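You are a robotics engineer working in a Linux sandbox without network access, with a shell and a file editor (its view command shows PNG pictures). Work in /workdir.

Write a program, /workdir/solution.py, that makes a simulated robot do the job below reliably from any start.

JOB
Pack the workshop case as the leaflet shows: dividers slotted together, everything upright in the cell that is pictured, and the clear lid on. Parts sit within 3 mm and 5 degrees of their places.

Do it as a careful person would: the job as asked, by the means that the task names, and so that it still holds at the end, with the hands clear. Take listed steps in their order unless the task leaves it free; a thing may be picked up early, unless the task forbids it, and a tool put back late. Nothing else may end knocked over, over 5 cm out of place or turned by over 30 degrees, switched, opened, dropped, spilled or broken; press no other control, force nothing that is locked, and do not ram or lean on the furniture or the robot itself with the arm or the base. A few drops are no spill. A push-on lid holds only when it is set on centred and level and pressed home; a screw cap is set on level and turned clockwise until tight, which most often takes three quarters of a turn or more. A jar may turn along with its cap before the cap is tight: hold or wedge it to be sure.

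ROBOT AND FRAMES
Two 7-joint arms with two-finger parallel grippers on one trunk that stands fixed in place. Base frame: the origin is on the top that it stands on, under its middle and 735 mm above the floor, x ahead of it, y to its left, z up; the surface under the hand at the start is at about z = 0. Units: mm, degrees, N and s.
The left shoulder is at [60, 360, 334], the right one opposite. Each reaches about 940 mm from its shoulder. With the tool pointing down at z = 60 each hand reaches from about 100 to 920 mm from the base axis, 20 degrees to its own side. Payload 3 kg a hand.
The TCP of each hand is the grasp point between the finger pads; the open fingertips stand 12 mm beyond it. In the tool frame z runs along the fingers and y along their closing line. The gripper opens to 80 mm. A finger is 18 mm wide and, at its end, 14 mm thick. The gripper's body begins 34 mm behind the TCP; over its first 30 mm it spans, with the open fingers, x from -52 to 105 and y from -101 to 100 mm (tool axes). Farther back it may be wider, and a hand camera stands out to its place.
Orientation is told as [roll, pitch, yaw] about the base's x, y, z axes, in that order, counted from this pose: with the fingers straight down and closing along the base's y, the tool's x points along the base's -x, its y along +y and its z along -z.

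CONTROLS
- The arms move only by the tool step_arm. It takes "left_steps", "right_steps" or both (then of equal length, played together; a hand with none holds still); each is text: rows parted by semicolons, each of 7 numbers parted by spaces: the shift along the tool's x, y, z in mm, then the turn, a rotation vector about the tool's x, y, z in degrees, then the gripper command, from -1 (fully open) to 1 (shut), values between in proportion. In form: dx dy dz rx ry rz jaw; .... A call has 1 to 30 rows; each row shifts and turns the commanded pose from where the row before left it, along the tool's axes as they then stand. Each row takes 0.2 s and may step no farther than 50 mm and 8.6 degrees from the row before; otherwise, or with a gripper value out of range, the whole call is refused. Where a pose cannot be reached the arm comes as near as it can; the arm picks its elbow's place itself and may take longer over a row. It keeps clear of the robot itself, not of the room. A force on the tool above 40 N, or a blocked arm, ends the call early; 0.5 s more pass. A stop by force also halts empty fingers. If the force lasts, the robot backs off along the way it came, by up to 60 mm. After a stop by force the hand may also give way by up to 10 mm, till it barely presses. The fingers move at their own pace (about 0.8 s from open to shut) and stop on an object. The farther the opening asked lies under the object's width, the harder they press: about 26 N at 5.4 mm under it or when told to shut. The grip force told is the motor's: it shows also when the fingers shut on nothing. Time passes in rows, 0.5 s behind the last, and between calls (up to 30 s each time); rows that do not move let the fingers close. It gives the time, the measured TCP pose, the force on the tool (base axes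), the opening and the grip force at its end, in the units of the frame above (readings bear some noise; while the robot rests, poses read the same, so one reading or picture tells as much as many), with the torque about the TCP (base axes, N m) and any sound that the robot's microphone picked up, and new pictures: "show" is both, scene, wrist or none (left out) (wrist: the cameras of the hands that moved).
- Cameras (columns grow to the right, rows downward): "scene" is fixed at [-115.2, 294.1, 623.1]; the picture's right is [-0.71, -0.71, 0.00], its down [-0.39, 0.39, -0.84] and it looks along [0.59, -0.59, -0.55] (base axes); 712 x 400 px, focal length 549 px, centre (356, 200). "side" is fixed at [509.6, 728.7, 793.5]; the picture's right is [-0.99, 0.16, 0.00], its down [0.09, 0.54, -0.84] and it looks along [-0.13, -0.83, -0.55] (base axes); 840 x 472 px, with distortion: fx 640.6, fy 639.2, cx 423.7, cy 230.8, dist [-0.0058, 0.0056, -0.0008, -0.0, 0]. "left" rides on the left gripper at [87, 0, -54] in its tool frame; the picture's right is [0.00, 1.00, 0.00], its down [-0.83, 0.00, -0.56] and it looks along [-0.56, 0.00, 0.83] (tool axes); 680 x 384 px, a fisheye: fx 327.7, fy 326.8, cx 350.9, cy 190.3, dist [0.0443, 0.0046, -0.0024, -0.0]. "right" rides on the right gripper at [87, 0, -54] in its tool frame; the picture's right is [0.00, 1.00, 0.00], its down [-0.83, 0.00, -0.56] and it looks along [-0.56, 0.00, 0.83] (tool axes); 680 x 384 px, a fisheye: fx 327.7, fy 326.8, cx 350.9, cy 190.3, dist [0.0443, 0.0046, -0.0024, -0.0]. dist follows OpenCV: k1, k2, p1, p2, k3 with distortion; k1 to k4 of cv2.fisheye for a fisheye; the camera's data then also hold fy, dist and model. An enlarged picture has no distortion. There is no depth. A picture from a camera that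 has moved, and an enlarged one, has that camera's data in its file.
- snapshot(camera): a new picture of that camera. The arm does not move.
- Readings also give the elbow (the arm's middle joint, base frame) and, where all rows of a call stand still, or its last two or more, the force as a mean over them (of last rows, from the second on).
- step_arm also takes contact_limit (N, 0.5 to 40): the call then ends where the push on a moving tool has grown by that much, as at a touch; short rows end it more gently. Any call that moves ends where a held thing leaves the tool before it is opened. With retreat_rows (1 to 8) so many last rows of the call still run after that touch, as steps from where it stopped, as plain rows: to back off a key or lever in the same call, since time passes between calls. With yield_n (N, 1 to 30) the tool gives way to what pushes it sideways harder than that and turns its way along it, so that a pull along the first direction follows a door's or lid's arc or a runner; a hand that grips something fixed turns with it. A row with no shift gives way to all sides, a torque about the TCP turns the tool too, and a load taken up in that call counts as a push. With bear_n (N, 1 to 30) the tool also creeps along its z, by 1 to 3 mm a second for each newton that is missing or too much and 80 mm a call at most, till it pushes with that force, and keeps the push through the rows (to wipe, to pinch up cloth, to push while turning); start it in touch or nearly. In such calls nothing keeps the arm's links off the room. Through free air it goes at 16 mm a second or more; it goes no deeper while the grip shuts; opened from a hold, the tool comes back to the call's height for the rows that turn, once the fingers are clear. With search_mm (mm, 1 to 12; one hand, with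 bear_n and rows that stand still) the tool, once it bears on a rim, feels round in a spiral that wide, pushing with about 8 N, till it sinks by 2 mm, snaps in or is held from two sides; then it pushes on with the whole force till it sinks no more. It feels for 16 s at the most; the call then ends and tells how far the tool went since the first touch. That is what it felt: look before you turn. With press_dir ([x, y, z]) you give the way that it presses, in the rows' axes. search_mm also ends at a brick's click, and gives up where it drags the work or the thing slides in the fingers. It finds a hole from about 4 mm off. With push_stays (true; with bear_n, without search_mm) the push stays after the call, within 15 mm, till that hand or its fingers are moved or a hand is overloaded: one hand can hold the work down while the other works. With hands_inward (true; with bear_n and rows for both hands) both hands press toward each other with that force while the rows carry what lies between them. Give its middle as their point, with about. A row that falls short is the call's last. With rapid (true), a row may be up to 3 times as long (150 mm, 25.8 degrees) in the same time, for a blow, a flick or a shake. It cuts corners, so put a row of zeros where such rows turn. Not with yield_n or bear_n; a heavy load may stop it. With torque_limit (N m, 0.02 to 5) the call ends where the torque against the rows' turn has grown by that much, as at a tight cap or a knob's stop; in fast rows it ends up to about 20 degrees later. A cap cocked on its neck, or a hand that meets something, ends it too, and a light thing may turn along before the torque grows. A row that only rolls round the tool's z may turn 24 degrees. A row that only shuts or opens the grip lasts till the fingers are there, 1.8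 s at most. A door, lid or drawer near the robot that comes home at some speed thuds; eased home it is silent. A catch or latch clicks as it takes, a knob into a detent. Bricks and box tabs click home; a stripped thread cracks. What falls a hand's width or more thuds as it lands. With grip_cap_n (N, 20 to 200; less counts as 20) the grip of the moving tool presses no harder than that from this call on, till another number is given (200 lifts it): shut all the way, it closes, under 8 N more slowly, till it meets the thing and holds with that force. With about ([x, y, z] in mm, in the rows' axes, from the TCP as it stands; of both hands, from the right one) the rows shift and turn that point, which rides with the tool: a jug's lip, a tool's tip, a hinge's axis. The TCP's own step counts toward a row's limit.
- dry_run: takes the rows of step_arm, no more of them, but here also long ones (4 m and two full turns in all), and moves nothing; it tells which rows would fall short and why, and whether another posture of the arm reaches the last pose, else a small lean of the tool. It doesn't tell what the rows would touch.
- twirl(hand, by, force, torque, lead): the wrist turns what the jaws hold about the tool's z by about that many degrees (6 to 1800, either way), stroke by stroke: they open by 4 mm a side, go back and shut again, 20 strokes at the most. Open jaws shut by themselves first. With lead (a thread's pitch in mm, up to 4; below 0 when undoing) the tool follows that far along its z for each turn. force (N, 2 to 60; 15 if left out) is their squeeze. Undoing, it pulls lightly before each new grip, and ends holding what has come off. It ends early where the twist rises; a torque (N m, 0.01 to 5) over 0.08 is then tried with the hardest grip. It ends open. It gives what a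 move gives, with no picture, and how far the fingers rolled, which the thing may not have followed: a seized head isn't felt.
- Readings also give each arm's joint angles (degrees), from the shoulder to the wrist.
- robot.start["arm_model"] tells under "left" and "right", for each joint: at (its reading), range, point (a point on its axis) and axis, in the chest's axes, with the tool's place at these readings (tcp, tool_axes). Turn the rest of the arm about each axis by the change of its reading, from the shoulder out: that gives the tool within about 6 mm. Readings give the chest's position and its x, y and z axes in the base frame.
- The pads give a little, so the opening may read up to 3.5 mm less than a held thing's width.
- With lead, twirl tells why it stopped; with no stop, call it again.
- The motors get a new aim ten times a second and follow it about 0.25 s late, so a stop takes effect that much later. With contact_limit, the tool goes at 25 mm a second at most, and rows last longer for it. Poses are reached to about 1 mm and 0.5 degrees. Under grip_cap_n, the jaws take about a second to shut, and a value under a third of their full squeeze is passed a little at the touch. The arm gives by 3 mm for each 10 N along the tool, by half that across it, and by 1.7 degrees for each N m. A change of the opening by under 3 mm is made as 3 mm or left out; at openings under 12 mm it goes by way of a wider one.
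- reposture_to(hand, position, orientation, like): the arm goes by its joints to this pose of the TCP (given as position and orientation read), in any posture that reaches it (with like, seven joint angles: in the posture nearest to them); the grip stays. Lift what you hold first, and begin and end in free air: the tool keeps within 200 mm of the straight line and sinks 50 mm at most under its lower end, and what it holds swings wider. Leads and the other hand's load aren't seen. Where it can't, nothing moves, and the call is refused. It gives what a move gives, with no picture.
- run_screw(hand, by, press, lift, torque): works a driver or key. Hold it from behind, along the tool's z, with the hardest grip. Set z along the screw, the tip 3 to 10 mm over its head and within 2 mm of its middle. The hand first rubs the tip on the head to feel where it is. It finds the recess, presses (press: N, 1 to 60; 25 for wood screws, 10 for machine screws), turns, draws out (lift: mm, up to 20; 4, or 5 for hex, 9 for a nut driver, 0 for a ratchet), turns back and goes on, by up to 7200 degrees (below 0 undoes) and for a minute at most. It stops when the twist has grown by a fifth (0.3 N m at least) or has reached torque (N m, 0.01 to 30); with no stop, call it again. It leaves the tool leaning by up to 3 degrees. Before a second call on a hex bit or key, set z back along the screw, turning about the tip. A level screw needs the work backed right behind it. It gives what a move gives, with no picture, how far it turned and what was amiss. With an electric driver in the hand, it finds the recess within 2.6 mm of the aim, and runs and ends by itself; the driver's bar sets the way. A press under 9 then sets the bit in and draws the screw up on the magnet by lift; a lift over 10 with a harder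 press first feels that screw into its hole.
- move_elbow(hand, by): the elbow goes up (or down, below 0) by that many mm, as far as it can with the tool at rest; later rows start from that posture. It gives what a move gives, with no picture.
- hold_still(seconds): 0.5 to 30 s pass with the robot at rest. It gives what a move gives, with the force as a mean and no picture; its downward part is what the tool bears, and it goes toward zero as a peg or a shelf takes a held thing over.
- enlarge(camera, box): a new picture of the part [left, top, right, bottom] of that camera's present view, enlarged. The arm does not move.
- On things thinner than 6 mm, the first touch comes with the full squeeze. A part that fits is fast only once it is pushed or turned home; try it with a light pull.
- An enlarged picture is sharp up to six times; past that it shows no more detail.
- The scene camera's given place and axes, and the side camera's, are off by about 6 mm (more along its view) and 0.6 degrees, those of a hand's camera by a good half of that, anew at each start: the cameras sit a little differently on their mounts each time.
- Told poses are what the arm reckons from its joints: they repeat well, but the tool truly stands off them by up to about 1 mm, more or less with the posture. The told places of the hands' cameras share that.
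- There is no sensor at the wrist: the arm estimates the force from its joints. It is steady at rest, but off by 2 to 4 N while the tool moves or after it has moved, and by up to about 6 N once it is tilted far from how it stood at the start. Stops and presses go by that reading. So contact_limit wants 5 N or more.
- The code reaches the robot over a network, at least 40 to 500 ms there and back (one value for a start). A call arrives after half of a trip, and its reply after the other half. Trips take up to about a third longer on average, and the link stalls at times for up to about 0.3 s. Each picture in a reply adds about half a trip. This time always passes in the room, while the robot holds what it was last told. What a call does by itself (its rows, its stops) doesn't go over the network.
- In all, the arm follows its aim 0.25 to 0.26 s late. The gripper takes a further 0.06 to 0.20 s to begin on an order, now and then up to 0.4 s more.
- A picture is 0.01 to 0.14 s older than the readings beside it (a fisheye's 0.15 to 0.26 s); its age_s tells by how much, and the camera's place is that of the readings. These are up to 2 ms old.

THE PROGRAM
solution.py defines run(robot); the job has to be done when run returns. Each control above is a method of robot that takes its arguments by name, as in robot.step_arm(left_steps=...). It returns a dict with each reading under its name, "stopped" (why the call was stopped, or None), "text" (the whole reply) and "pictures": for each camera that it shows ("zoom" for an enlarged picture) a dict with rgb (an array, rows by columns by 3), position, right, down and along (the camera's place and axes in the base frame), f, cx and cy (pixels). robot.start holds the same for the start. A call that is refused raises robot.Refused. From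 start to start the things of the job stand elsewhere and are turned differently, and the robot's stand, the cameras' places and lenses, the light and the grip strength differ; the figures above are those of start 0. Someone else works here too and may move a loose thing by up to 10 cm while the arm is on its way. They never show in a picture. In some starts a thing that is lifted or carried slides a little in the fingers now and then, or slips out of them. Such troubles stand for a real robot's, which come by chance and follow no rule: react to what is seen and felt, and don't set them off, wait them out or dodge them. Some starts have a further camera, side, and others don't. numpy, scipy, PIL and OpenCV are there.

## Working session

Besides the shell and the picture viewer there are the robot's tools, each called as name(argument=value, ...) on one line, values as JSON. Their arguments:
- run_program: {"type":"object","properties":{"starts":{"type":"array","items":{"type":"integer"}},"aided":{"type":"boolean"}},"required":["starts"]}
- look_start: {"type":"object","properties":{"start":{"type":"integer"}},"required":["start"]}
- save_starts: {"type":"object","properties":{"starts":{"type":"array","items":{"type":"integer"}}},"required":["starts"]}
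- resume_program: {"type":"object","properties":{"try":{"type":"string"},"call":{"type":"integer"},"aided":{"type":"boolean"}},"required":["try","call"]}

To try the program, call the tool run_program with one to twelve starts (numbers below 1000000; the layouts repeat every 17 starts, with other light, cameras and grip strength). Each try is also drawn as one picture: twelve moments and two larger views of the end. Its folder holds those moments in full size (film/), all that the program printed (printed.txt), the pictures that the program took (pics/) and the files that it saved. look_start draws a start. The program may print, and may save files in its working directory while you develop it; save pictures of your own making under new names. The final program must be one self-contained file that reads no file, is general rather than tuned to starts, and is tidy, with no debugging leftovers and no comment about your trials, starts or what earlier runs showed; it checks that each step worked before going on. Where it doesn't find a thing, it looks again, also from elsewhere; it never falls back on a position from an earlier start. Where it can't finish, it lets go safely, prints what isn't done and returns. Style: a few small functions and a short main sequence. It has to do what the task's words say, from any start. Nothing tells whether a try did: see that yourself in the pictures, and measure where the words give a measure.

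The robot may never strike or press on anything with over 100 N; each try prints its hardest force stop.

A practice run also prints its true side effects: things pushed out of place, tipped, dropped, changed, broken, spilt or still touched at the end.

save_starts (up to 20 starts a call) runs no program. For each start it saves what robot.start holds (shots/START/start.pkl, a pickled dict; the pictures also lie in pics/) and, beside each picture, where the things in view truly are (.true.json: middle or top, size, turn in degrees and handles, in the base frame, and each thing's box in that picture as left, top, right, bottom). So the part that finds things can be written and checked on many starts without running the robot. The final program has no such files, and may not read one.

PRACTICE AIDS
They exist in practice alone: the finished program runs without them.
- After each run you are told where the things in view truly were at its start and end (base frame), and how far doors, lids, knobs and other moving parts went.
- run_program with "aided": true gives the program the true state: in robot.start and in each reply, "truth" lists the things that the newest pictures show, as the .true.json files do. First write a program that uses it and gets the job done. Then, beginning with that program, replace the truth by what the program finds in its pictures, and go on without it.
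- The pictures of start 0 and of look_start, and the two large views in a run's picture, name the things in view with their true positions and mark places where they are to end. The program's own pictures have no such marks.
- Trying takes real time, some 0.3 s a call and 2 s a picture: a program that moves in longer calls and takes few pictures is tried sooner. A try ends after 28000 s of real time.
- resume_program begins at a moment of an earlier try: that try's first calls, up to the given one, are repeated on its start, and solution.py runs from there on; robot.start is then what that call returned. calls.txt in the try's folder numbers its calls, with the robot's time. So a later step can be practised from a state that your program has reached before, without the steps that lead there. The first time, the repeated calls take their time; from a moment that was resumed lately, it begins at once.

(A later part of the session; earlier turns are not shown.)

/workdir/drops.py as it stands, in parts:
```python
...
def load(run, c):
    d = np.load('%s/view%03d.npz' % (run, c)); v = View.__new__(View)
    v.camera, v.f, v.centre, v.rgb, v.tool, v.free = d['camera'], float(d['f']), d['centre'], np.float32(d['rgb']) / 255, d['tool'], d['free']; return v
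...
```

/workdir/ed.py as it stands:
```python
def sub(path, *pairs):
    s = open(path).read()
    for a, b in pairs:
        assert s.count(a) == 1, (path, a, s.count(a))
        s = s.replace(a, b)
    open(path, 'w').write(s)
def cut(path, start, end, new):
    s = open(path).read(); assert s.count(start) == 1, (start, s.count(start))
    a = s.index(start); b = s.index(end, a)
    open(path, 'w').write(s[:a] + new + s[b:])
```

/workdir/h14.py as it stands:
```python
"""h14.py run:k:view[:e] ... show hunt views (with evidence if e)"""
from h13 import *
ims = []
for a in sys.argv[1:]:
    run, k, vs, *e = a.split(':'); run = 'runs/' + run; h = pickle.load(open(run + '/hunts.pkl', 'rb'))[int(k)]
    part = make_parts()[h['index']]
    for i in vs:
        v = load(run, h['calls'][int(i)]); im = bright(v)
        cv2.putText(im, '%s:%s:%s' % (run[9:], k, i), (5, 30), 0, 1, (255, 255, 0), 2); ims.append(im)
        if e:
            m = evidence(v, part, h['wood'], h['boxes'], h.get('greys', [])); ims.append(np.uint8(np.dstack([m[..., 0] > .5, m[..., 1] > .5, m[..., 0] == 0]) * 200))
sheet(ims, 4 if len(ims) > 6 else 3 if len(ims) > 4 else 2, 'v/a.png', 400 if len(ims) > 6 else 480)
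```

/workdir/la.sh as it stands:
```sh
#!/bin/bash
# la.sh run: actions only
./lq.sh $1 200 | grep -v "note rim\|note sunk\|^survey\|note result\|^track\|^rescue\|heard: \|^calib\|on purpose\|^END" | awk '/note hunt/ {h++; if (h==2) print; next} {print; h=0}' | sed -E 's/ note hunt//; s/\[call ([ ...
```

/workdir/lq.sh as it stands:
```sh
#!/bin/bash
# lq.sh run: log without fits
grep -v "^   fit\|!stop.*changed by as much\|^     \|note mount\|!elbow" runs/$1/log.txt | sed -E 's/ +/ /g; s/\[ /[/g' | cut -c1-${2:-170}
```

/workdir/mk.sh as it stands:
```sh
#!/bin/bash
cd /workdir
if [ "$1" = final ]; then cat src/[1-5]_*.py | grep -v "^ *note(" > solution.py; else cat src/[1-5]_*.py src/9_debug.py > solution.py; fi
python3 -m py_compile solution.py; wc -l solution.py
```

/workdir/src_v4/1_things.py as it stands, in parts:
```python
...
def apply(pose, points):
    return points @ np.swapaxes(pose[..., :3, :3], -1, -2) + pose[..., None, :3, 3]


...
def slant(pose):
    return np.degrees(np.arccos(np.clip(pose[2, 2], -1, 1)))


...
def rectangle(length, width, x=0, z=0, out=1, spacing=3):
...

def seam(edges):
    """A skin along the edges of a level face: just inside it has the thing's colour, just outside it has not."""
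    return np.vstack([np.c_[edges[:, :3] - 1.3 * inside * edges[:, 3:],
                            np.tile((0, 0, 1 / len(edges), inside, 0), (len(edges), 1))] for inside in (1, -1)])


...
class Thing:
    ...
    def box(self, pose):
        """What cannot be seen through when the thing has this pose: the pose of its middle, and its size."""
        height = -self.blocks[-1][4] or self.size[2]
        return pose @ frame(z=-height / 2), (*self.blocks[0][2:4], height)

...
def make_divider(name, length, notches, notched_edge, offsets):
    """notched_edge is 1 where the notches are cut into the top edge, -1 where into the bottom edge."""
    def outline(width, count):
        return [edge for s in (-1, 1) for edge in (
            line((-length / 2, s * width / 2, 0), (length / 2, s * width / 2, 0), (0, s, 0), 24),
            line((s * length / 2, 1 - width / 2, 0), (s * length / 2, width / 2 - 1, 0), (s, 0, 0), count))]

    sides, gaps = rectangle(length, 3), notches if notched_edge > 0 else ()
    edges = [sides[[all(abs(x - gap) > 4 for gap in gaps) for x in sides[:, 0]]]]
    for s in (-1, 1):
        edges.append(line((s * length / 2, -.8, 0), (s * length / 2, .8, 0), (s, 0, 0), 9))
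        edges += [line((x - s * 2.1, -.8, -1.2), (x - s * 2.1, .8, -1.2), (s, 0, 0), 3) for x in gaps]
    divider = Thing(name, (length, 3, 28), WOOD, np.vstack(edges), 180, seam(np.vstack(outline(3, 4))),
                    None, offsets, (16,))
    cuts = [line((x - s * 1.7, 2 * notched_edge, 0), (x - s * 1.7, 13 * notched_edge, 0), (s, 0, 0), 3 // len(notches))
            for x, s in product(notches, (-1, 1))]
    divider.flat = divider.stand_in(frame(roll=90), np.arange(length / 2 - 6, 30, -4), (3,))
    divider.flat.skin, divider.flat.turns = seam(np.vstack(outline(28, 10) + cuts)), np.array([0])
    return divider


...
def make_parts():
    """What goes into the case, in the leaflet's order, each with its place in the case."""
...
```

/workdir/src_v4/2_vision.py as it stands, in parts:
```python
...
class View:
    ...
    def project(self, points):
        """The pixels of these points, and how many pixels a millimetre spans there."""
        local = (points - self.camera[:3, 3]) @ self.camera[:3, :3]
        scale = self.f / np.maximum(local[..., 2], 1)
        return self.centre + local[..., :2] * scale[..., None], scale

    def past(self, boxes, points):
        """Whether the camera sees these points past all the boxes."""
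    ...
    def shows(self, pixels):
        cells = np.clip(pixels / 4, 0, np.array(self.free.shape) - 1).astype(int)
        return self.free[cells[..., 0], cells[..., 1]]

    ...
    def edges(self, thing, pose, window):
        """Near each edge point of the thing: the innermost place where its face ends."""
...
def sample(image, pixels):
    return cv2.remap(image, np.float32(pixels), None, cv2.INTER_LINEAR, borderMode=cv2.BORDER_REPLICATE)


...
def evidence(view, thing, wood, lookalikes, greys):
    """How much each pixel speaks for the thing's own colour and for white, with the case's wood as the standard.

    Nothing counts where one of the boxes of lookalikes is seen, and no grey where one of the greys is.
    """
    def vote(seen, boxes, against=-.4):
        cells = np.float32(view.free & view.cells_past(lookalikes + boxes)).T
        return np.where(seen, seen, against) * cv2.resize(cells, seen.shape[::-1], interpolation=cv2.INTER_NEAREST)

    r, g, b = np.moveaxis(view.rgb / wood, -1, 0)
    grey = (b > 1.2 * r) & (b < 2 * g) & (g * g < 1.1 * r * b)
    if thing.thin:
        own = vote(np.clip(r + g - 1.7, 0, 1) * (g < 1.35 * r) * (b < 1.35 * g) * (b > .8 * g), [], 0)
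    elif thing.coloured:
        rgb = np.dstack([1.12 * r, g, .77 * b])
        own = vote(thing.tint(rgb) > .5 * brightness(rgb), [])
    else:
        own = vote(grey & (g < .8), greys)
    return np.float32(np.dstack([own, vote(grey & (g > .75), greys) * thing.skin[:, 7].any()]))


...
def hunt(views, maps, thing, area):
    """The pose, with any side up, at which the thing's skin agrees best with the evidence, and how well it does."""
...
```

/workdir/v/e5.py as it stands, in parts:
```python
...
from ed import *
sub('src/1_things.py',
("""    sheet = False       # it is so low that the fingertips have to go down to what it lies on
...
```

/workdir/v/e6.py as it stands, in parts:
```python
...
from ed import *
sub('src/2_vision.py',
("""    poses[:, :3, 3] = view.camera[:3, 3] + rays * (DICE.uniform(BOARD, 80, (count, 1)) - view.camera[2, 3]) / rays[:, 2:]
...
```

View /workdir/v/a.png

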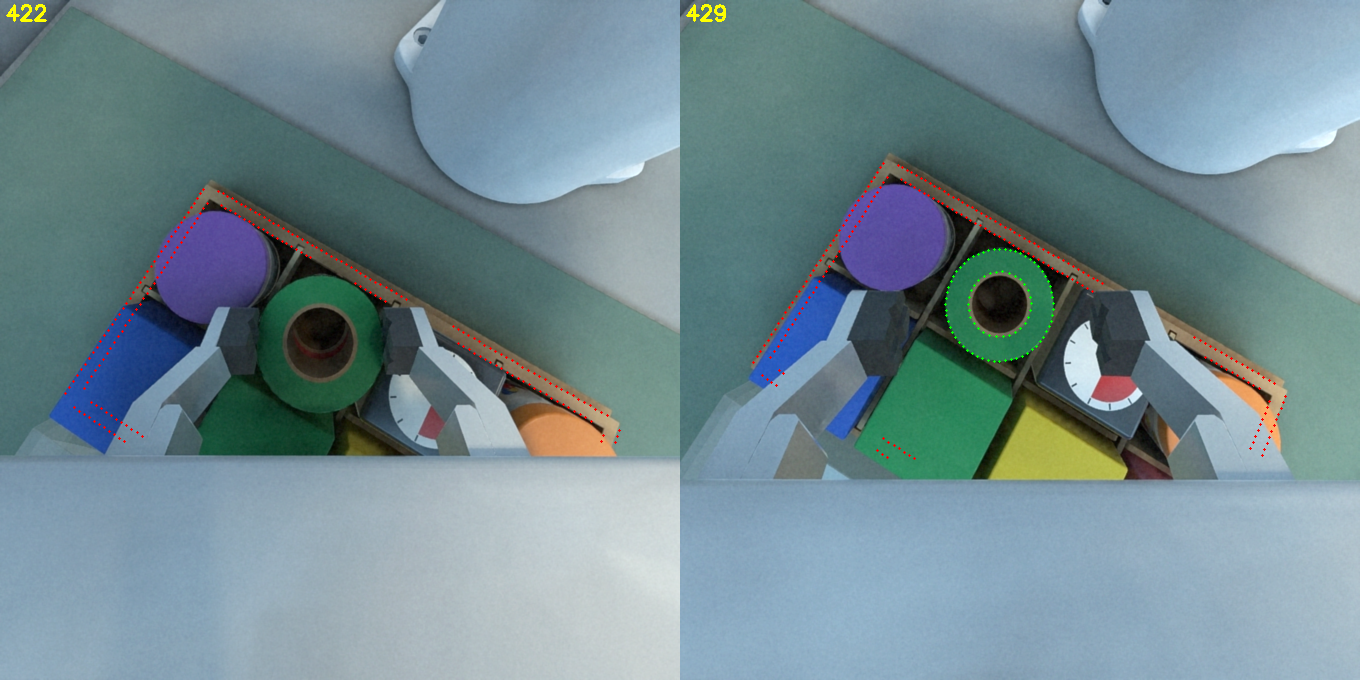

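```bash
cd /workdir && python3 h14.py 045_start2:8:12:e 045_start4:2:2:e 045_start11:$(python3 -c "import pickle;print(len(pickle.load(open('runs/045_start11/hunts.pkl','rb')))-1)"):1:e; grep "note hunt" runs/045_start2/log.txt | cut -c1-100 | sed -n 7,10p
```

```text
   note hunt short divider [ 302.12 -348.65   44.28    0.      0.     -0.95] 0.7 False TRUE [302.0, 
   note hunt short divider [ 302.38 -348.21   44.84    0.      0.     -1.06] 0.7 False TRUE [302.0, 
   note hunt short divider [ 501.53 -130.31   77.96  -16.98   -8.47   92.09] 0.3 True TRUE [432.0, -
   note hunt short divider [ 525.19 -119.87   15.54   -5.25   -4.16   90.18] 0.3 True TRUE [432.0, -
```

View /workdir/v/a.png

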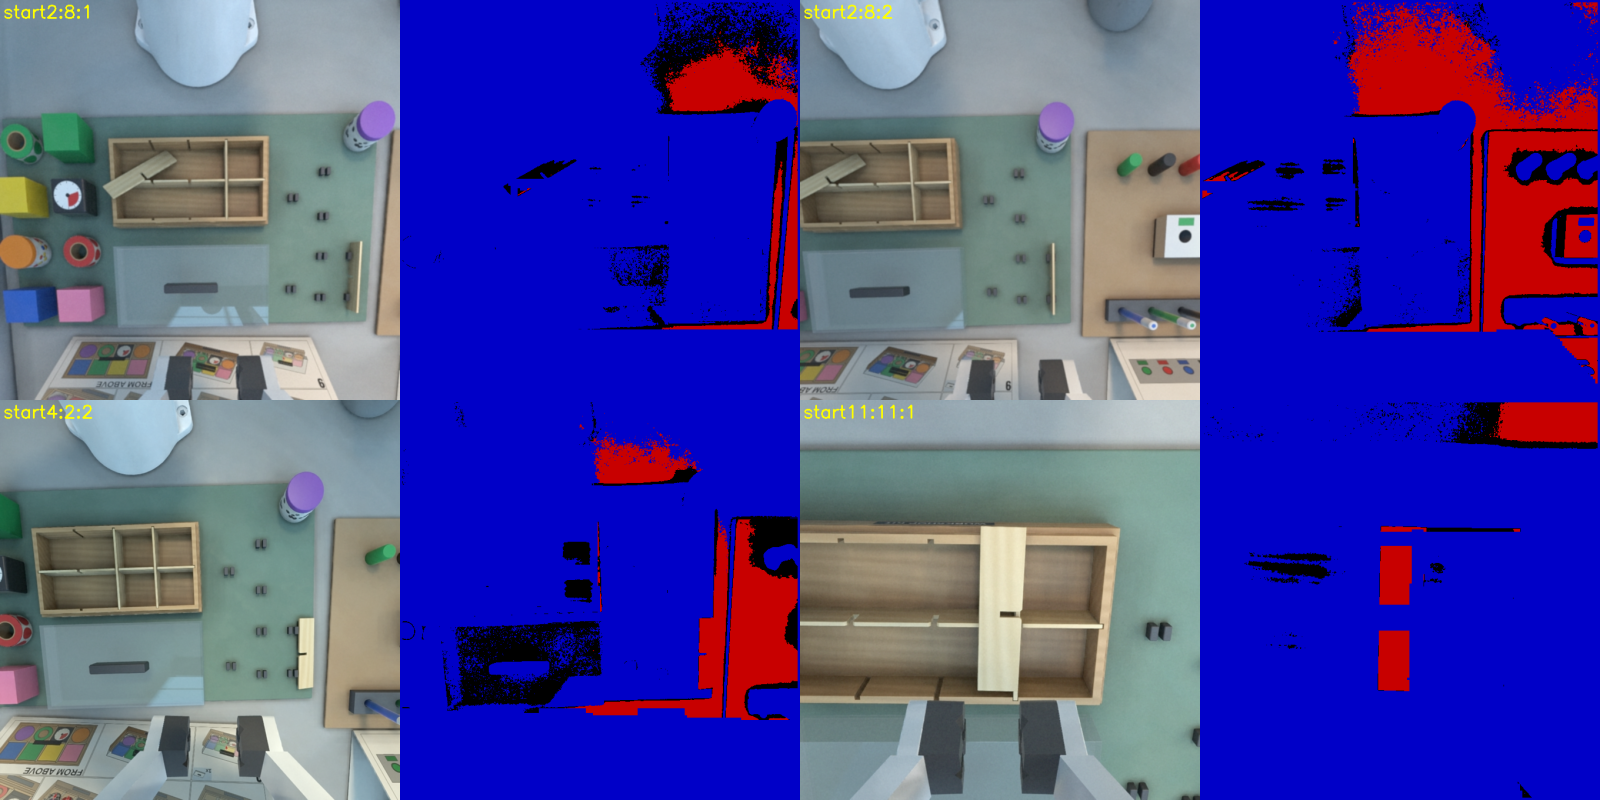

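```bash
cd /workdir && cat > v/col.py <<'EOF'
import sys; sys.path.insert(0, '/workdir')
from h13 import *
out = []
for run in sorted(glob.glob('runs/0*/hunts.pkl')):
    run = run[:-10]; H = pickle.load(open(run + '/hunts.pkl', 'rb'))
    for k, h in enumerate(H):
        if h['index'] > 3 or k % 2 == 0 or 'pose' not in h or not h['truth'] or len(h['calls']) != 4: continue
        part = make_parts()[h['index']]; pose = h['pose']; mid = part.box(pose)[0][:3, 3]
        t = min([x for x in h['truth'] if part.name == x['name']], key=lambda x: norm(x['centre'] - mid), default=None)
        if t is None or norm(t['centre'] - mid) > 4 or slant(pose) < 45: continue
        f = pose @ part.flat.shift; L = part.size[0] / 2 - 8
        face = apply(f, np.array([(x, y, 0) for x in np.linspace(-L, L, 14) for y in (-9, -4, 4, 9) if abs((x + 28) % 56 - 28) > 5]))
        floor = apply(h['case'], np.array([(x, y, -28) for x in (-90, -80, -34, -22, 22, 34, 80, 90) for y in (-35, -20, 20, 35)]))
        rim = apply(h['case'], rectangle(227, 115, spacing=9)[:, :3])
        lo, hi = h['area']
        table = np.array([(lo[0] - 40, y, 0) for y in np.arange(-600, -60, 15)] + [(hi[0] + 12, y, 0) for y in np.arange(-150, -60, 10)] + [(x, hi[1] + 14, 0) for x in np.arange(260, 500, 15)])
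        for c in H[k - 1]['calls'] + h['calls']:
            v = load(run, c)
            for name, pts in (('face', face), ('floor', floor), ('rim', rim), ('table', table)):
                px = v.project(pts)[0]; ok = v.shows(px)
                if name != 'face': ok &= v.past([part.box(pose)], pts)
                if ok.sum() > 5: out.append((run[5:], k, c, name, sample(v.rgb, px[ok][None])[0] / h['wood']))
pickle.dump(out, open('v/col.pkl', 'wb'))
for run in sorted({o[0] for o in out}):
    s = run[2:3] + run[9:].rjust(4)
    for name in ('face', 'floor', 'rim', 'table'):
        c = [o[4] for o in out if o[0] == run and o[3] == name]
        if not c: continue
        r, g, b = np.vstack(c).T; q = lambda a: '%.2f-%.2f' % tuple(np.percentile(a, (12, 88)))
        s += ' |%s %s %s %s' % (name[:2], q((r + g) / 2), q(g / r), q(b / g))
    print(s)
EOF
python3 v/col.py
```

```text
Traceback (most recent call last):
  File "/workdir/v/col.py", line 15, in <module>
    lo, hi = h['area']
    ^^^^^^
ValueError: too many values to unpack (expected 2)
```

```bash
cd /workdir && sed -i "s/        lo, hi = h\['area'\]/        h['area'] = np.array(h['area']); lo, hi = h['area'].min(0), h['area'].max(0)/" v/col.py && python3 v/col.py
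```

```text
6  11 |fa 1.19-1.50 1.04-1.11 1.00-1.08 |fl 0.68-1.00 0.95-1.02 0.95-1.01 |ri 0.89-1.24 0.97-1.04 0.95-1.01 |ta 0.87-1.16 1.20-1.35 1.30-1.41
6  13 |fa 1.37-1.69 1.00-1.04 0.98-1.03 |fl 0.69-1.23 0.90-1.03 0.91-1.01 |ri 0.83-1.39 0.92-1.06 0.92-1.03 |ta 0.80-1.36 1.12-1.38 1.24-1.46
6  15 |fa 1.38-1.60 1.07-1.12 1.03-1.09 |fl 0.57-0.91 0.95-1.01 0.95-1.04 |ri 0.99-1.25 0.96-1.01 0.97-1.03 |ta 0.97-1.18 1.22-1.30 1.36-1.42
6   5 |fa 1.27-1.69 1.04-1.12 1.03-1.09 |fl 0.64-1.02 0.94-1.00 0.96-1.03 |ri 0.96-1.26 0.94-1.01 0.97-1.02 |ta 0.88-1.22 1.19-1.33 1.27-1.43
7  11 |fa 1.33-1.59 1.05-1.11 1.03-1.08 |fl 0.61-0.93 0.96-1.02 0.97-1.03 |ri 0.89-1.24 0.97-1.03 0.96-1.01 |ta 0.87-1.14 1.19-1.33 1.30-1.41
7  13 |fa 1.36-1.71 1.00-1.08 0.98-1.05 |fl 0.58-1.12 0.90-1.03 0.91-1.01 |ri 0.81-1.41 0.92-1.07 0.92-1.03 |ta 0.78-1.40 1.12-1.39 1.24-1.46
7  15 |fa 1.29-1.60 1.05-1.12 1.03-1.09 |fl 0.61-0.96 0.95-1.01 0.96-1.04 |ri 1.01-1.25 0.95-1.00 0.97-1.02 |ta 0.95-1.17 1.21-1.29 1.35-1.42
7   5 |fa 1.34-1.66 1.06-1.13 1.03-1.09 |fl 0.59-0.99 0.94-1.01 0.96-1.04 |ri 0.93-1.24 0.94-1.01 0.96-1.02 |ta 0.88-1.21 1.20-1.32 1.31-1.42
5   0 |fa 1.29-1.56 1.03-1.10 0.99-1.06 |fl 0.57-0.87 0.93-1.04 0.95-1.01 |ri 0.86-1.21 0.93-1.04 0.94-1.00 |ta 0.83-1.19 1.17-1.34 1.28-1.42
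5   1 |fa 1.26-1.67 1.08-1.12 1.02-1.08 |fl 0.65-0.91 0.98-1.05 0.98-1.05 |ri 1.01-1.27 0.98-1.03 0.98-1.02 |ta 0.85-1.27 1.25-1.42 1.34-1.49
5  10 |fa 1.20-1.78 1.04-1.16 1.01-1.09 |fl 0.59-1.04 0.92-1.03 0.93-1.01 |ri 0.84-1.37 0.94-1.04 0.93-1.01 |ta 0.82-1.34 1.17-1.36 1.28-1.44
5   2 |fa 1.34-1.67 1.00-1.11 1.00-1.09 |fl 0.63-0.93 0.90-1.01 0.96-1.02 |ri 0.94-1.32 0.92-1.02 0.94-1.01 |ta 0.86-1.24 1.13-1.35 1.25-1.44
5   4 |fa 1.56-1.94 1.00-1.07 1.00-1.06 |fl 0.63-1.06 0.90-1.00 0.93-0.99 |ri 0.94-1.46 0.92-1.02 0.93-1.01 |ta 0.86-1.39 1.15-1.41 1.20-1.47
5   7 |fa 1.28-1.80 1.04-1.16 1.03-1.10 |fl 0.58-0.90 0.93-1.03 0.97-1.02 |ri 0.90-1.38 0.94-1.05 0.94-1.01 |ta 0.88-1.34 1.18-1.35 1.29-1.43
5   8 |fa 1.30-1.55 1.03-1.09 0.99-1.06 |fl 0.59-0.88 0.92-1.00 0.95-1.01 |ri 0.85-1.24 0.92-1.02 0.94-1.01 |ta 0.84-1.17 1.18-1.32 1.31-1.43
```

```bash
cd /workdir && sed -n 1,12p drops.py && cat > v/dv.py <<'EOF'
"""dv.py tag : divider hunts against truth, with the present source"""
import sys; sys.path.insert(0, '/workdir')
import os; os.environ['OMP_NUM_THREADS'] = os.environ['OPENBLAS_NUM_THREADS'] = '1'
from h13 import *
from multiprocessing import Pool
cv2.setNumThreads(1)
def cases():
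    for run in sorted(glob.glob('runs/0*/hunts.pkl')):
        run = run[:-10]; H = pickle.load(open(run + '/hunts.pkl', 'rb')); seen = set(); P = make_parts()
        for k, h in enumerate(H):
            if h['index'] > 3 or not h['truth'] or 'greys' not in h: continue
            ts = [x for x in h['truth'] if P[h['index']].name == x['name']]
            others = [P[i].box(h['poses'][i])[0][:3, 3] for i in (1, 2, 3) if i != h['index']]
            ts = [t for t in ts if h['index'] == 0 or min(norm(t['centre'] - o) for o in others) > 8]
            if len(ts) != 1: continue
            t = ts[0]; key = (*np.round(np.array(t['centre']) / 12), t['tilt'] // 15, len(h['calls']))
            if key in seen or len(h['calls']) == 4 and 'pose' in H[k - 1] and norm(P[h['index']].box(H[k - 1]['pose'])[0][:2, 3] - t['centre'][:2]) > 50: continue
            seen.add(key); yield run, k, t
def one(c):
    run, k, t = c; h = pickle.load(open(run + '/hunts.pkl', 'rb'))[k]; part = make_parts()[h['index']]
    views = [load(run, x) for x in h['calls']]
    maps = [evidence(v, part, h['wood'], h['boxes'], h['greys']) for v in views]
    res = [(*hunt(views, maps, s, np.array(h['area'])), s) for s in (part, part.flat)]
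    pose, score, side = max(res, key=itemgetter(1)); pose = pose @ inv(side.shift); m = part.box(pose)[0][:3, 3]
    return run[5:], k, len(views), part.name[0], t['centre'], t['tilt'], norm((m - t['centre'])[:2]), m[2] - t['centre'][2], slant(pose), [r[1] for r in res]
if __name__ == '__main__':
    with Pool(2) as p: R = p.map(one, list(cases()), 1)
    pickle.dump(R, open('v/dv_%s.pkl' % sys.argv[1], 'wb'))
    bad = [r for r in R if r[6] > (4 if r[2] == 4 else 20) or r[2] == 4 and (abs(r[7]) > 3 or abs(r[8] - r[5]) > 15 and abs(180 - r[8] - r[5]) > 15)]
    good = [r for r in R if r not in bad]
    print(len(R), 'cases; bad', len(bad), '; lowest good scores', sorted(round(float(max(r[9])), 2) for r in good)[:10], 'near err %.2f dz %.2f' % tuple(np.mean([(r[6], abs(r[7])) for r in good if r[2] == 4], 0)))
    for r in bad: print('  %s:%d v%d %s %s tilt %d -> d %.0f dz %.0f slant %.0f' % r[:9], np.round(r[9], 2))
EOF
time python3 v/dv.py a
```

```text
"""drop dataset helpers"""
import sys, pickle, glob, time
exec(''.join(open(f'src/{n}.py').read() for n in ('1_things', '2_vision', '3_arm', '4_plan', '5_job')))
note = lambda *a: None
tr = lambda *a: ""
np.set_printoptions(precision=1, suppress=True, linewidth=200)
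def load(run, c):
    d = np.load('%s/view%03d.npz' % (run, c)); v = View.__new__(View)
    v.camera, v.f, v.centre, v.rgb, v.tool, v.free = d['camera'], float(d['f']), d['centre'], np.float32(d['rgb']) / 255, d['tool'], d['free']; return v
def samples(pat):
    for run in sorted(glob.glob('runs/' + pat)):
        try: D = pickle.load(open(run + '/drops.pkl', 'rb'))
71 cases; bad 6 ; lowest good scores [0.24, 0.25, 0.29, 0.29, 0.31, 0.33, 0.43, 0.45, 0.47, 0.5] near err 1.02 dz 0.45
  045_start10:3 v4 s [421.0, -211.0, 24.0] tilt 29 -> d 3 dz -2 slant 10 [0.6 0.4]
  045_start11:5 v4 s [301.0, -325.0, 44.0] tilt 90 -> d 13 dz -13 slant 2 [0.5 0.4]
  045_start2:8 v3 s [276.0, -443.0, 38.0] tilt 111 -> d 396 dz 15 slant 25 [0.3 0.2]
  045_start4:2 v3 s [408.0, -84.0, 14.0] tilt 108 -> d 283 dz 17 slant 30 [0.2 0.2]
  045_start4:12 v3 s [411.0, -93.0, 16.0] tilt 118 -> d 95 dz 10 slant 94 [0.3 0.3]
  045_start4:14 v3 s [396.0, -85.0, 14.0] tilt 108 -> d 283 dz 11 slant 27 [0.2 0.2]
real	3m15.811s
user	6m21.591s
sys	0m1.434s
```

```bash
cd /workdir && cat > v/e9.py <<'EOF'
import sys; sys.path.insert(0, '/workdir')
from ed import *
sub('src/2_vision.py',
("own = vote(np.clip(r + g - 1.7, 0, 1) * (g < 1.35 * r) * (b < 1.35 * g) * (b > .8 * g), [], 0)",
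 "own = vote(np.clip(5.2 * g - 3.2 * r - 2.2, 0, 1) * (g < 1.27 * r) * (b < 1.19 * g) * (b > .8 * g), [], 0)"))
sub('src/1_things.py',
("""    return np.vstack([np.c_[edges[:, :3] - 1.3 * inside * edges[:, 3:],
                            np.tile((0, 0, 1 / len(edges), inside, 0), (len(edges), 1))] for inside in (1, -1)])
""", """    return np.vstack([np.c_[edges[:, :3] + out * edges[:, 3:],
                            np.tile((0, 0, 1 / len(edges), colour, 0), (len(edges), 1))]
                      for out, colour in ((-1.3, 1), (1.3, -1.4))])
"""))
EOF
python3 v/e9.py && time python3 v/dv.py b
```

```text
71 cases; bad 2 ; lowest good scores [0.18, 0.25, 0.25, 0.26, 0.26, 0.3, 0.31, 0.31, 0.32, 0.34] near err 0.97 dz 0.40
  045_start10:3 v4 s [421.0, -211.0, 24.0] tilt 29 -> d 8 dz 11 slant 92 [0.2 0.3]
  045_start7:0 v3 l [405.0, -205.0, 22.0] tilt 0 -> d 58 dz 0 slant 8 [0.4 0.2]
real	2m52.512s
user	5m36.144s
sys	0m1.341s
```

```bash
cd /workdir && sed -i 's/(1.3, -1.4))/(1.3, -1.15))/' src/1_things.py && time python3 v/dv.py c && python3 - <<'EOF'
import pickle, numpy as np
A, B, C = (pickle.load(open('/workdir/v/dv_%s.pkl' % t, 'rb')) for t in 'abc')
for a, b, c in zip(A, B, C):
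    if min(abs(np.diff(x[9])[0]) for x in (a, b, c)) < .13 or min(max(x[9]) for x in (b, c)) < .3:
        print(a[0], a[1], 'v%d' % a[2], a[3], a[4], a[5], *[' '.join('%.2f' % s for s in x[9]) + ' d%.0f |' % x[6] for x in (a, b, c)])
EOF
```

```text
71 cases; bad 2 ; lowest good scores [0.2, 0.25, 0.26, 0.26, 0.29, 0.3, 0.31, 0.32, 0.35, 0.4] near err 0.97 dz 0.41
  045_start10:3 v4 s [421.0, -211.0, 24.0] tilt 29 -> d 3 dz -1 slant 10 [0.6 0.3]
  045_start11:5 v4 s [301.0, -325.0, 44.0] tilt 90 -> d 12 dz -13 slant 7 [0.4 0.4]
041_start1 2 v3 s [398.0, -75.0, 14.0] 110 0.19 0.24 d2 | 0.01 0.25 d2 | 0.16 0.25 d3 |
041_start1 5 v3 s [372.0, -74.0, 10.0] 90 0.16 0.29 d2 | 0.02 0.30 d2 | 0.16 0.30 d2 |
041_start1 11 v3 s [349.0, -72.0, 10.0] 90 0.18 0.31 d3 | 0.01 0.32 d2 | 0.17 0.32 d2 |
041_start1 25 v3 s [354.0, -75.0, 10.0] 90 0.33 0.45 d1 | 0.02 0.46 d2 | 0.26 0.46 d1 |
041_start1 31 v3 s [377.0, -58.0, 10.0] 90 0.50 0.39 d6 | 0.31 0.41 d1 | 0.49 0.41 d6 |
041_start1 35 v3 s [350.0, -59.0, 10.0] 90 0.19 0.25 d3 | 0.01 0.25 d4 | 0.14 0.29 d2 |
045_start1 2 v3 s [204.0, -344.0, 37.0] 94 0.24 0.33 d1 | 0.17 0.34 d0 | 0.18 0.35 d0 |
045_start1 4 v3 s [188.0, -268.0, 10.0] 90 0.51 0.45 d20 | 0.09 0.47 d1 | 0.45 0.47 d0 |
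045_start10 2 v3 s [421.0, -211.0, 24.0] 29 0.50 0.24 d1 | 0.31 0.24 d11 | 0.50 0.24 d1 |
045_start10 3 v4 s [421.0, -211.0, 24.0] 29 0.62 0.39 d3 | 0.22 0.33 d8 | 0.60 0.34 d3 |
045_start11 4 v3 s [301.0, -325.0, 44.0] 90 0.40 0.43 d0 | 0.21 0.43 d0 | 0.37 0.43 d0 |
045_start11 5 v4 s [301.0, -325.0, 44.0] 90 0.47 0.42 d13 | 0.24 0.42 d1 | 0.44 0.42 d12 |
045_start2 8 v3 s [276.0, -443.0, 38.0] 111 0.28 0.22 d396 | 0.18 0.11 d13 | 0.20 0.11 d13 |
045_start4 2 v3 s [408.0, -84.0, 14.0] 108 0.24 0.21 d283 | 0.04 0.26 d1 | 0.16 0.26 d1 |
045_start4 12 v3 s [411.0, -93.0, 16.0] 118 0.32 0.33 d95 | 0.03 0.40 d2 | 0.13 0.40 d2 |
045_start4 14 v3 s [396.0, -85.0, 14.0] 108 0.25 0.22 d283 | 0.06 0.26 d0 | 0.16 0.26 d1 |
real	2m59.286s
user	5m49.118s
sys	0m1.381s
```

```bash
cd /workdir && cat > v/e10.py <<'EOF'
import sys; sys.path.insert(0, '/workdir')
from ed import *
sub('src/1_things.py',
("def seam(edges):", "def seam(edges, weight=1):"),
("np.tile((0, 0, 1 / len(edges), colour, 0)", "np.tile((0, 0, weight / len(edges), colour, 0)"),
("seam(np.vstack(outline(3, 4))),", "seam(np.vstack(outline(3, 4)), .75),"))
EOF
python3 v/e10.py && ./mk.sh && time python3 v/dv.py d
```

```text
1500 solution.py
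71 cases; bad 1 ; lowest good scores [0.15, 0.25, 0.26, 0.26, 0.29, 0.3, 0.31, 0.32, 0.35, 0.38] near err 0.98 dz 0.41
  045_start10:3 v4 s [421.0, -211.0, 24.0] tilt 29 -> d 3 dz -1 slant 10 [0.5 0.3]
real	3m23.050s
user	6m34.138s
sys	0m1.455s
```

```bash
cd /workdir && ./la.sh 045_start11 140 | sed -n '1,22p'; ./la.sh 045_start1 140 | grep -B4 -A3 "out of reach"; grep -h "40 N\|over 40\|above 40" runs/045_start0/log.txt | cut -c1-200; ./la.sh 045_start0 140 | head -24
```

```text
pick @26 long divider left yaw -180 lean 16 off [-28. 0. -1.9] gap 15
put_in @45 left long divider gap 2.5 yaw -270 drop 0.0
PACKED long divider
pick @67 short divider right yaw -0 lean 16 off [24. 0. -1.9] gap 15
put_in @77 right short divider gap 2.5 yaw 0 drop 0.0
DROP short divider 7 8 9
 short divider [304.3 -314.4 56.7 -1.2 -14.4 179.6] 0.7 True TRUE [302.0, -315.0] top 71.0 yaw 0.0 tilt 14
pick @116 short divider right yaw -1 lean 16 off [-24. 0. -1.9] gap 15
put_in @123 right short divider gap 2.5 yaw 0 drop 0.0
set_down @221 right short divider gap 2.5
 TROUBLE call 227 the short divider does not go in
 short divider [457.8 -154.8 36. 0. 0. 0.0] 0.8 True TRUE [457.0, -155.0] top 36.0 yaw 0.0 tilt 0
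pick @259 short divider right yaw 0 lean 12 off [30. 0. -2.3] gap 15
put_in @266 right short divider gap 2.5 yaw -1 drop 0.0
PACKED short divider
pick @291 short divider right yaw -1 lean 16 off [-24. 0. -1.9] gap 9
put_in @300 right short divider gap 2.5 yaw -1 drop 0.0
DROP short divider 5 8 9
 short divider [300.0 -338.2 44.8 0. 0. -1.3] 0.5 True TRUE [301.0, -325.0] top 45.0 yaw -1.0 tilt 90
pick @339 short divider right yaw -1 lean 16 off [30. 0. -1.9] gap 15
 TROUBLE call 343 something is in the way of the short divider
 short divider [300.8 -338.4 44.3 0. 0. 178.5] 0.4 True TRUE [300.0, -325.0] top 45.0 yaw -1.0 tilt 90
DROP short divider 6 9 10
 short divider [203.2 -344.0 38.7 -4.8 -28.0 10.2] 0.6 False TRUE [204.0, -344.0] top 67.0 yaw -169.0 tilt 94
pick @176 short divider left yaw 10 lean 52 off [45. 0. 9.0] gap 40.2
set_down @184 left short divider gap 27.3
 !text call 185 left hand out of reach, approached as far as the arm can: row 28 (row 28: the arm would meet the other arm; short by 20.0 mm
 !text call 186 left hand out of reach, approached as far as the arm can: row 2 (row 2: the arm would meet the other arm; short by 20.0 mm a
 !text call 187 left hand out of reach, approached as far as the arm can: row 5 (row 5: the arm would meet the robot's body; short by 7.0 mm
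 TROUBLE call 187 the left arm did not get where it should: out of reach
set_down @199 left short divider gap 27.3
 !stop call 203 stopped in row 8 (left hand): the arm was blocked (forearm on something outside); the commanded pose is now the measured one
 !text call 203 the left forearm leant on something, up to 44 N
   !stop call 247 stopped in row 10 (right hand): the force on the tool passed its limit at 40 N (the readings are from after the stop); the commanded pose is now the measured one
pick @24 long divider left yaw -180 lean 16 off [-28. 0. -1.9] gap 15
put_in @43 left long divider gap 2.5 yaw -270 drop 0.0
DROP long divider 7 10 18
 long divider [348.2 -316.0 45.0 0. 0. 139.9] 0.7 False TRUE [348.0, -316.0] top 45.0 yaw -40.0 tilt 90
hand_over @83 long divider
pick @83 long divider left yaw -220 lean 16 off [31. 0. 11.0] gap 40.0
put_in @101 right long divider gap 2.9 yaw -90 drop 0.0
PACKED long divider
pick @127 short divider right yaw -0 lean 16 off [24. 0. -1.9] gap 15
put_in @136 right short divider gap 2.5 yaw -1 drop 0.0
PACKED short divider
pick @158 short divider right yaw -0 lean 16 off [24. 0. -1.9] gap 15
put_in @167 right short divider gap 2.5 yaw -0 drop 0.0
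PACKED short divider
pick @189 short divider right yaw -0 lean 36 off [24. 0. -1.] gap 15
put_in @198 right short divider gap 2.9 yaw -0 drop 0.0
DROP short divider 4 7 12
 short divider [310.6 -286.0 44.5 0. 0. 179.5] 0.5 False TRUE [309.0, -286.0] top 45.0 yaw 0.0 tilt 90
pick @237 short divider right yaw -0 lean 16 off [-1. 0. 11.0] gap 40.0
set_down @244 right short divider gap 26.9
 !stop call 247 stopped in row 10 (right hand): the force on the tool passed its limit at 40 N (the readings are from after the stop); the c
 short divider [258.4 -189.9 11. 0. 0. -91. ] 0.8 False TRUE [258.0, -190.0] top 11.0 yaw 89.0 tilt 90
hand_over @271 short divider
pick @271 short divider left yaw -91 lean 8 off [31. 0. 10.1] gap 40.0
```

```bash
cd /workdir && ls && wc -l src/*.py && cat mk.sh && ls runs | tail -20
```

```text
__pycache__
body.py
cs.py
d1.py
drops.py
ed.py
fitdev.py
h1.py
h10.py
h11.py
h12.py
h13.py
h14.py
h2.py
h3.py
h4.py
h5.py
h6.py
h7.py
h8.py
h9.py
he0.npy
k2.py
kin.py
la.sh
lg.sh
lib.py
lq.sh
m1.py
m2.py
m3.py
m4.py
m5.py
m6.py
m7.py
mc.py
mk.sh
mont.py
ortho.py
ov.py
pics
refit.py
runs
shots
sizes.py
slips.py
solution.py
src
src_v1
src_v2
src_v3
src_v4
st1.py
start0
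strip.py
summ.py
t1.py
t2.py
t3.py
t4.py
tb.sh
tort.sh
v
  298 src/1_things.py
  241 src/2_vision.py
  171 src/3_arm.py
  104 src/4_plan.py
  604 src/5_job.py
   82 src/9_debug.py
 1500 total
#!/bin/bash
cd /workdir
if [ "$1" = final ]; then cat src/[1-5]_*.py | grep -v "^ *note(" > solution.py; else cat src/[1-5]_*.py src/9_debug.py > solution.py; fi
python3 -m py_compile solution.py; wc -l solution.py
044_start341
044_start342
044_start343
044_start344
044_start345
044_start346
044_start347
044_start348
044_start349
044_start358
044_start359
044_start361
045_start0
045_start1
045_start10
045_start11
045_start2
045_start4
045_start7
045_start8
```

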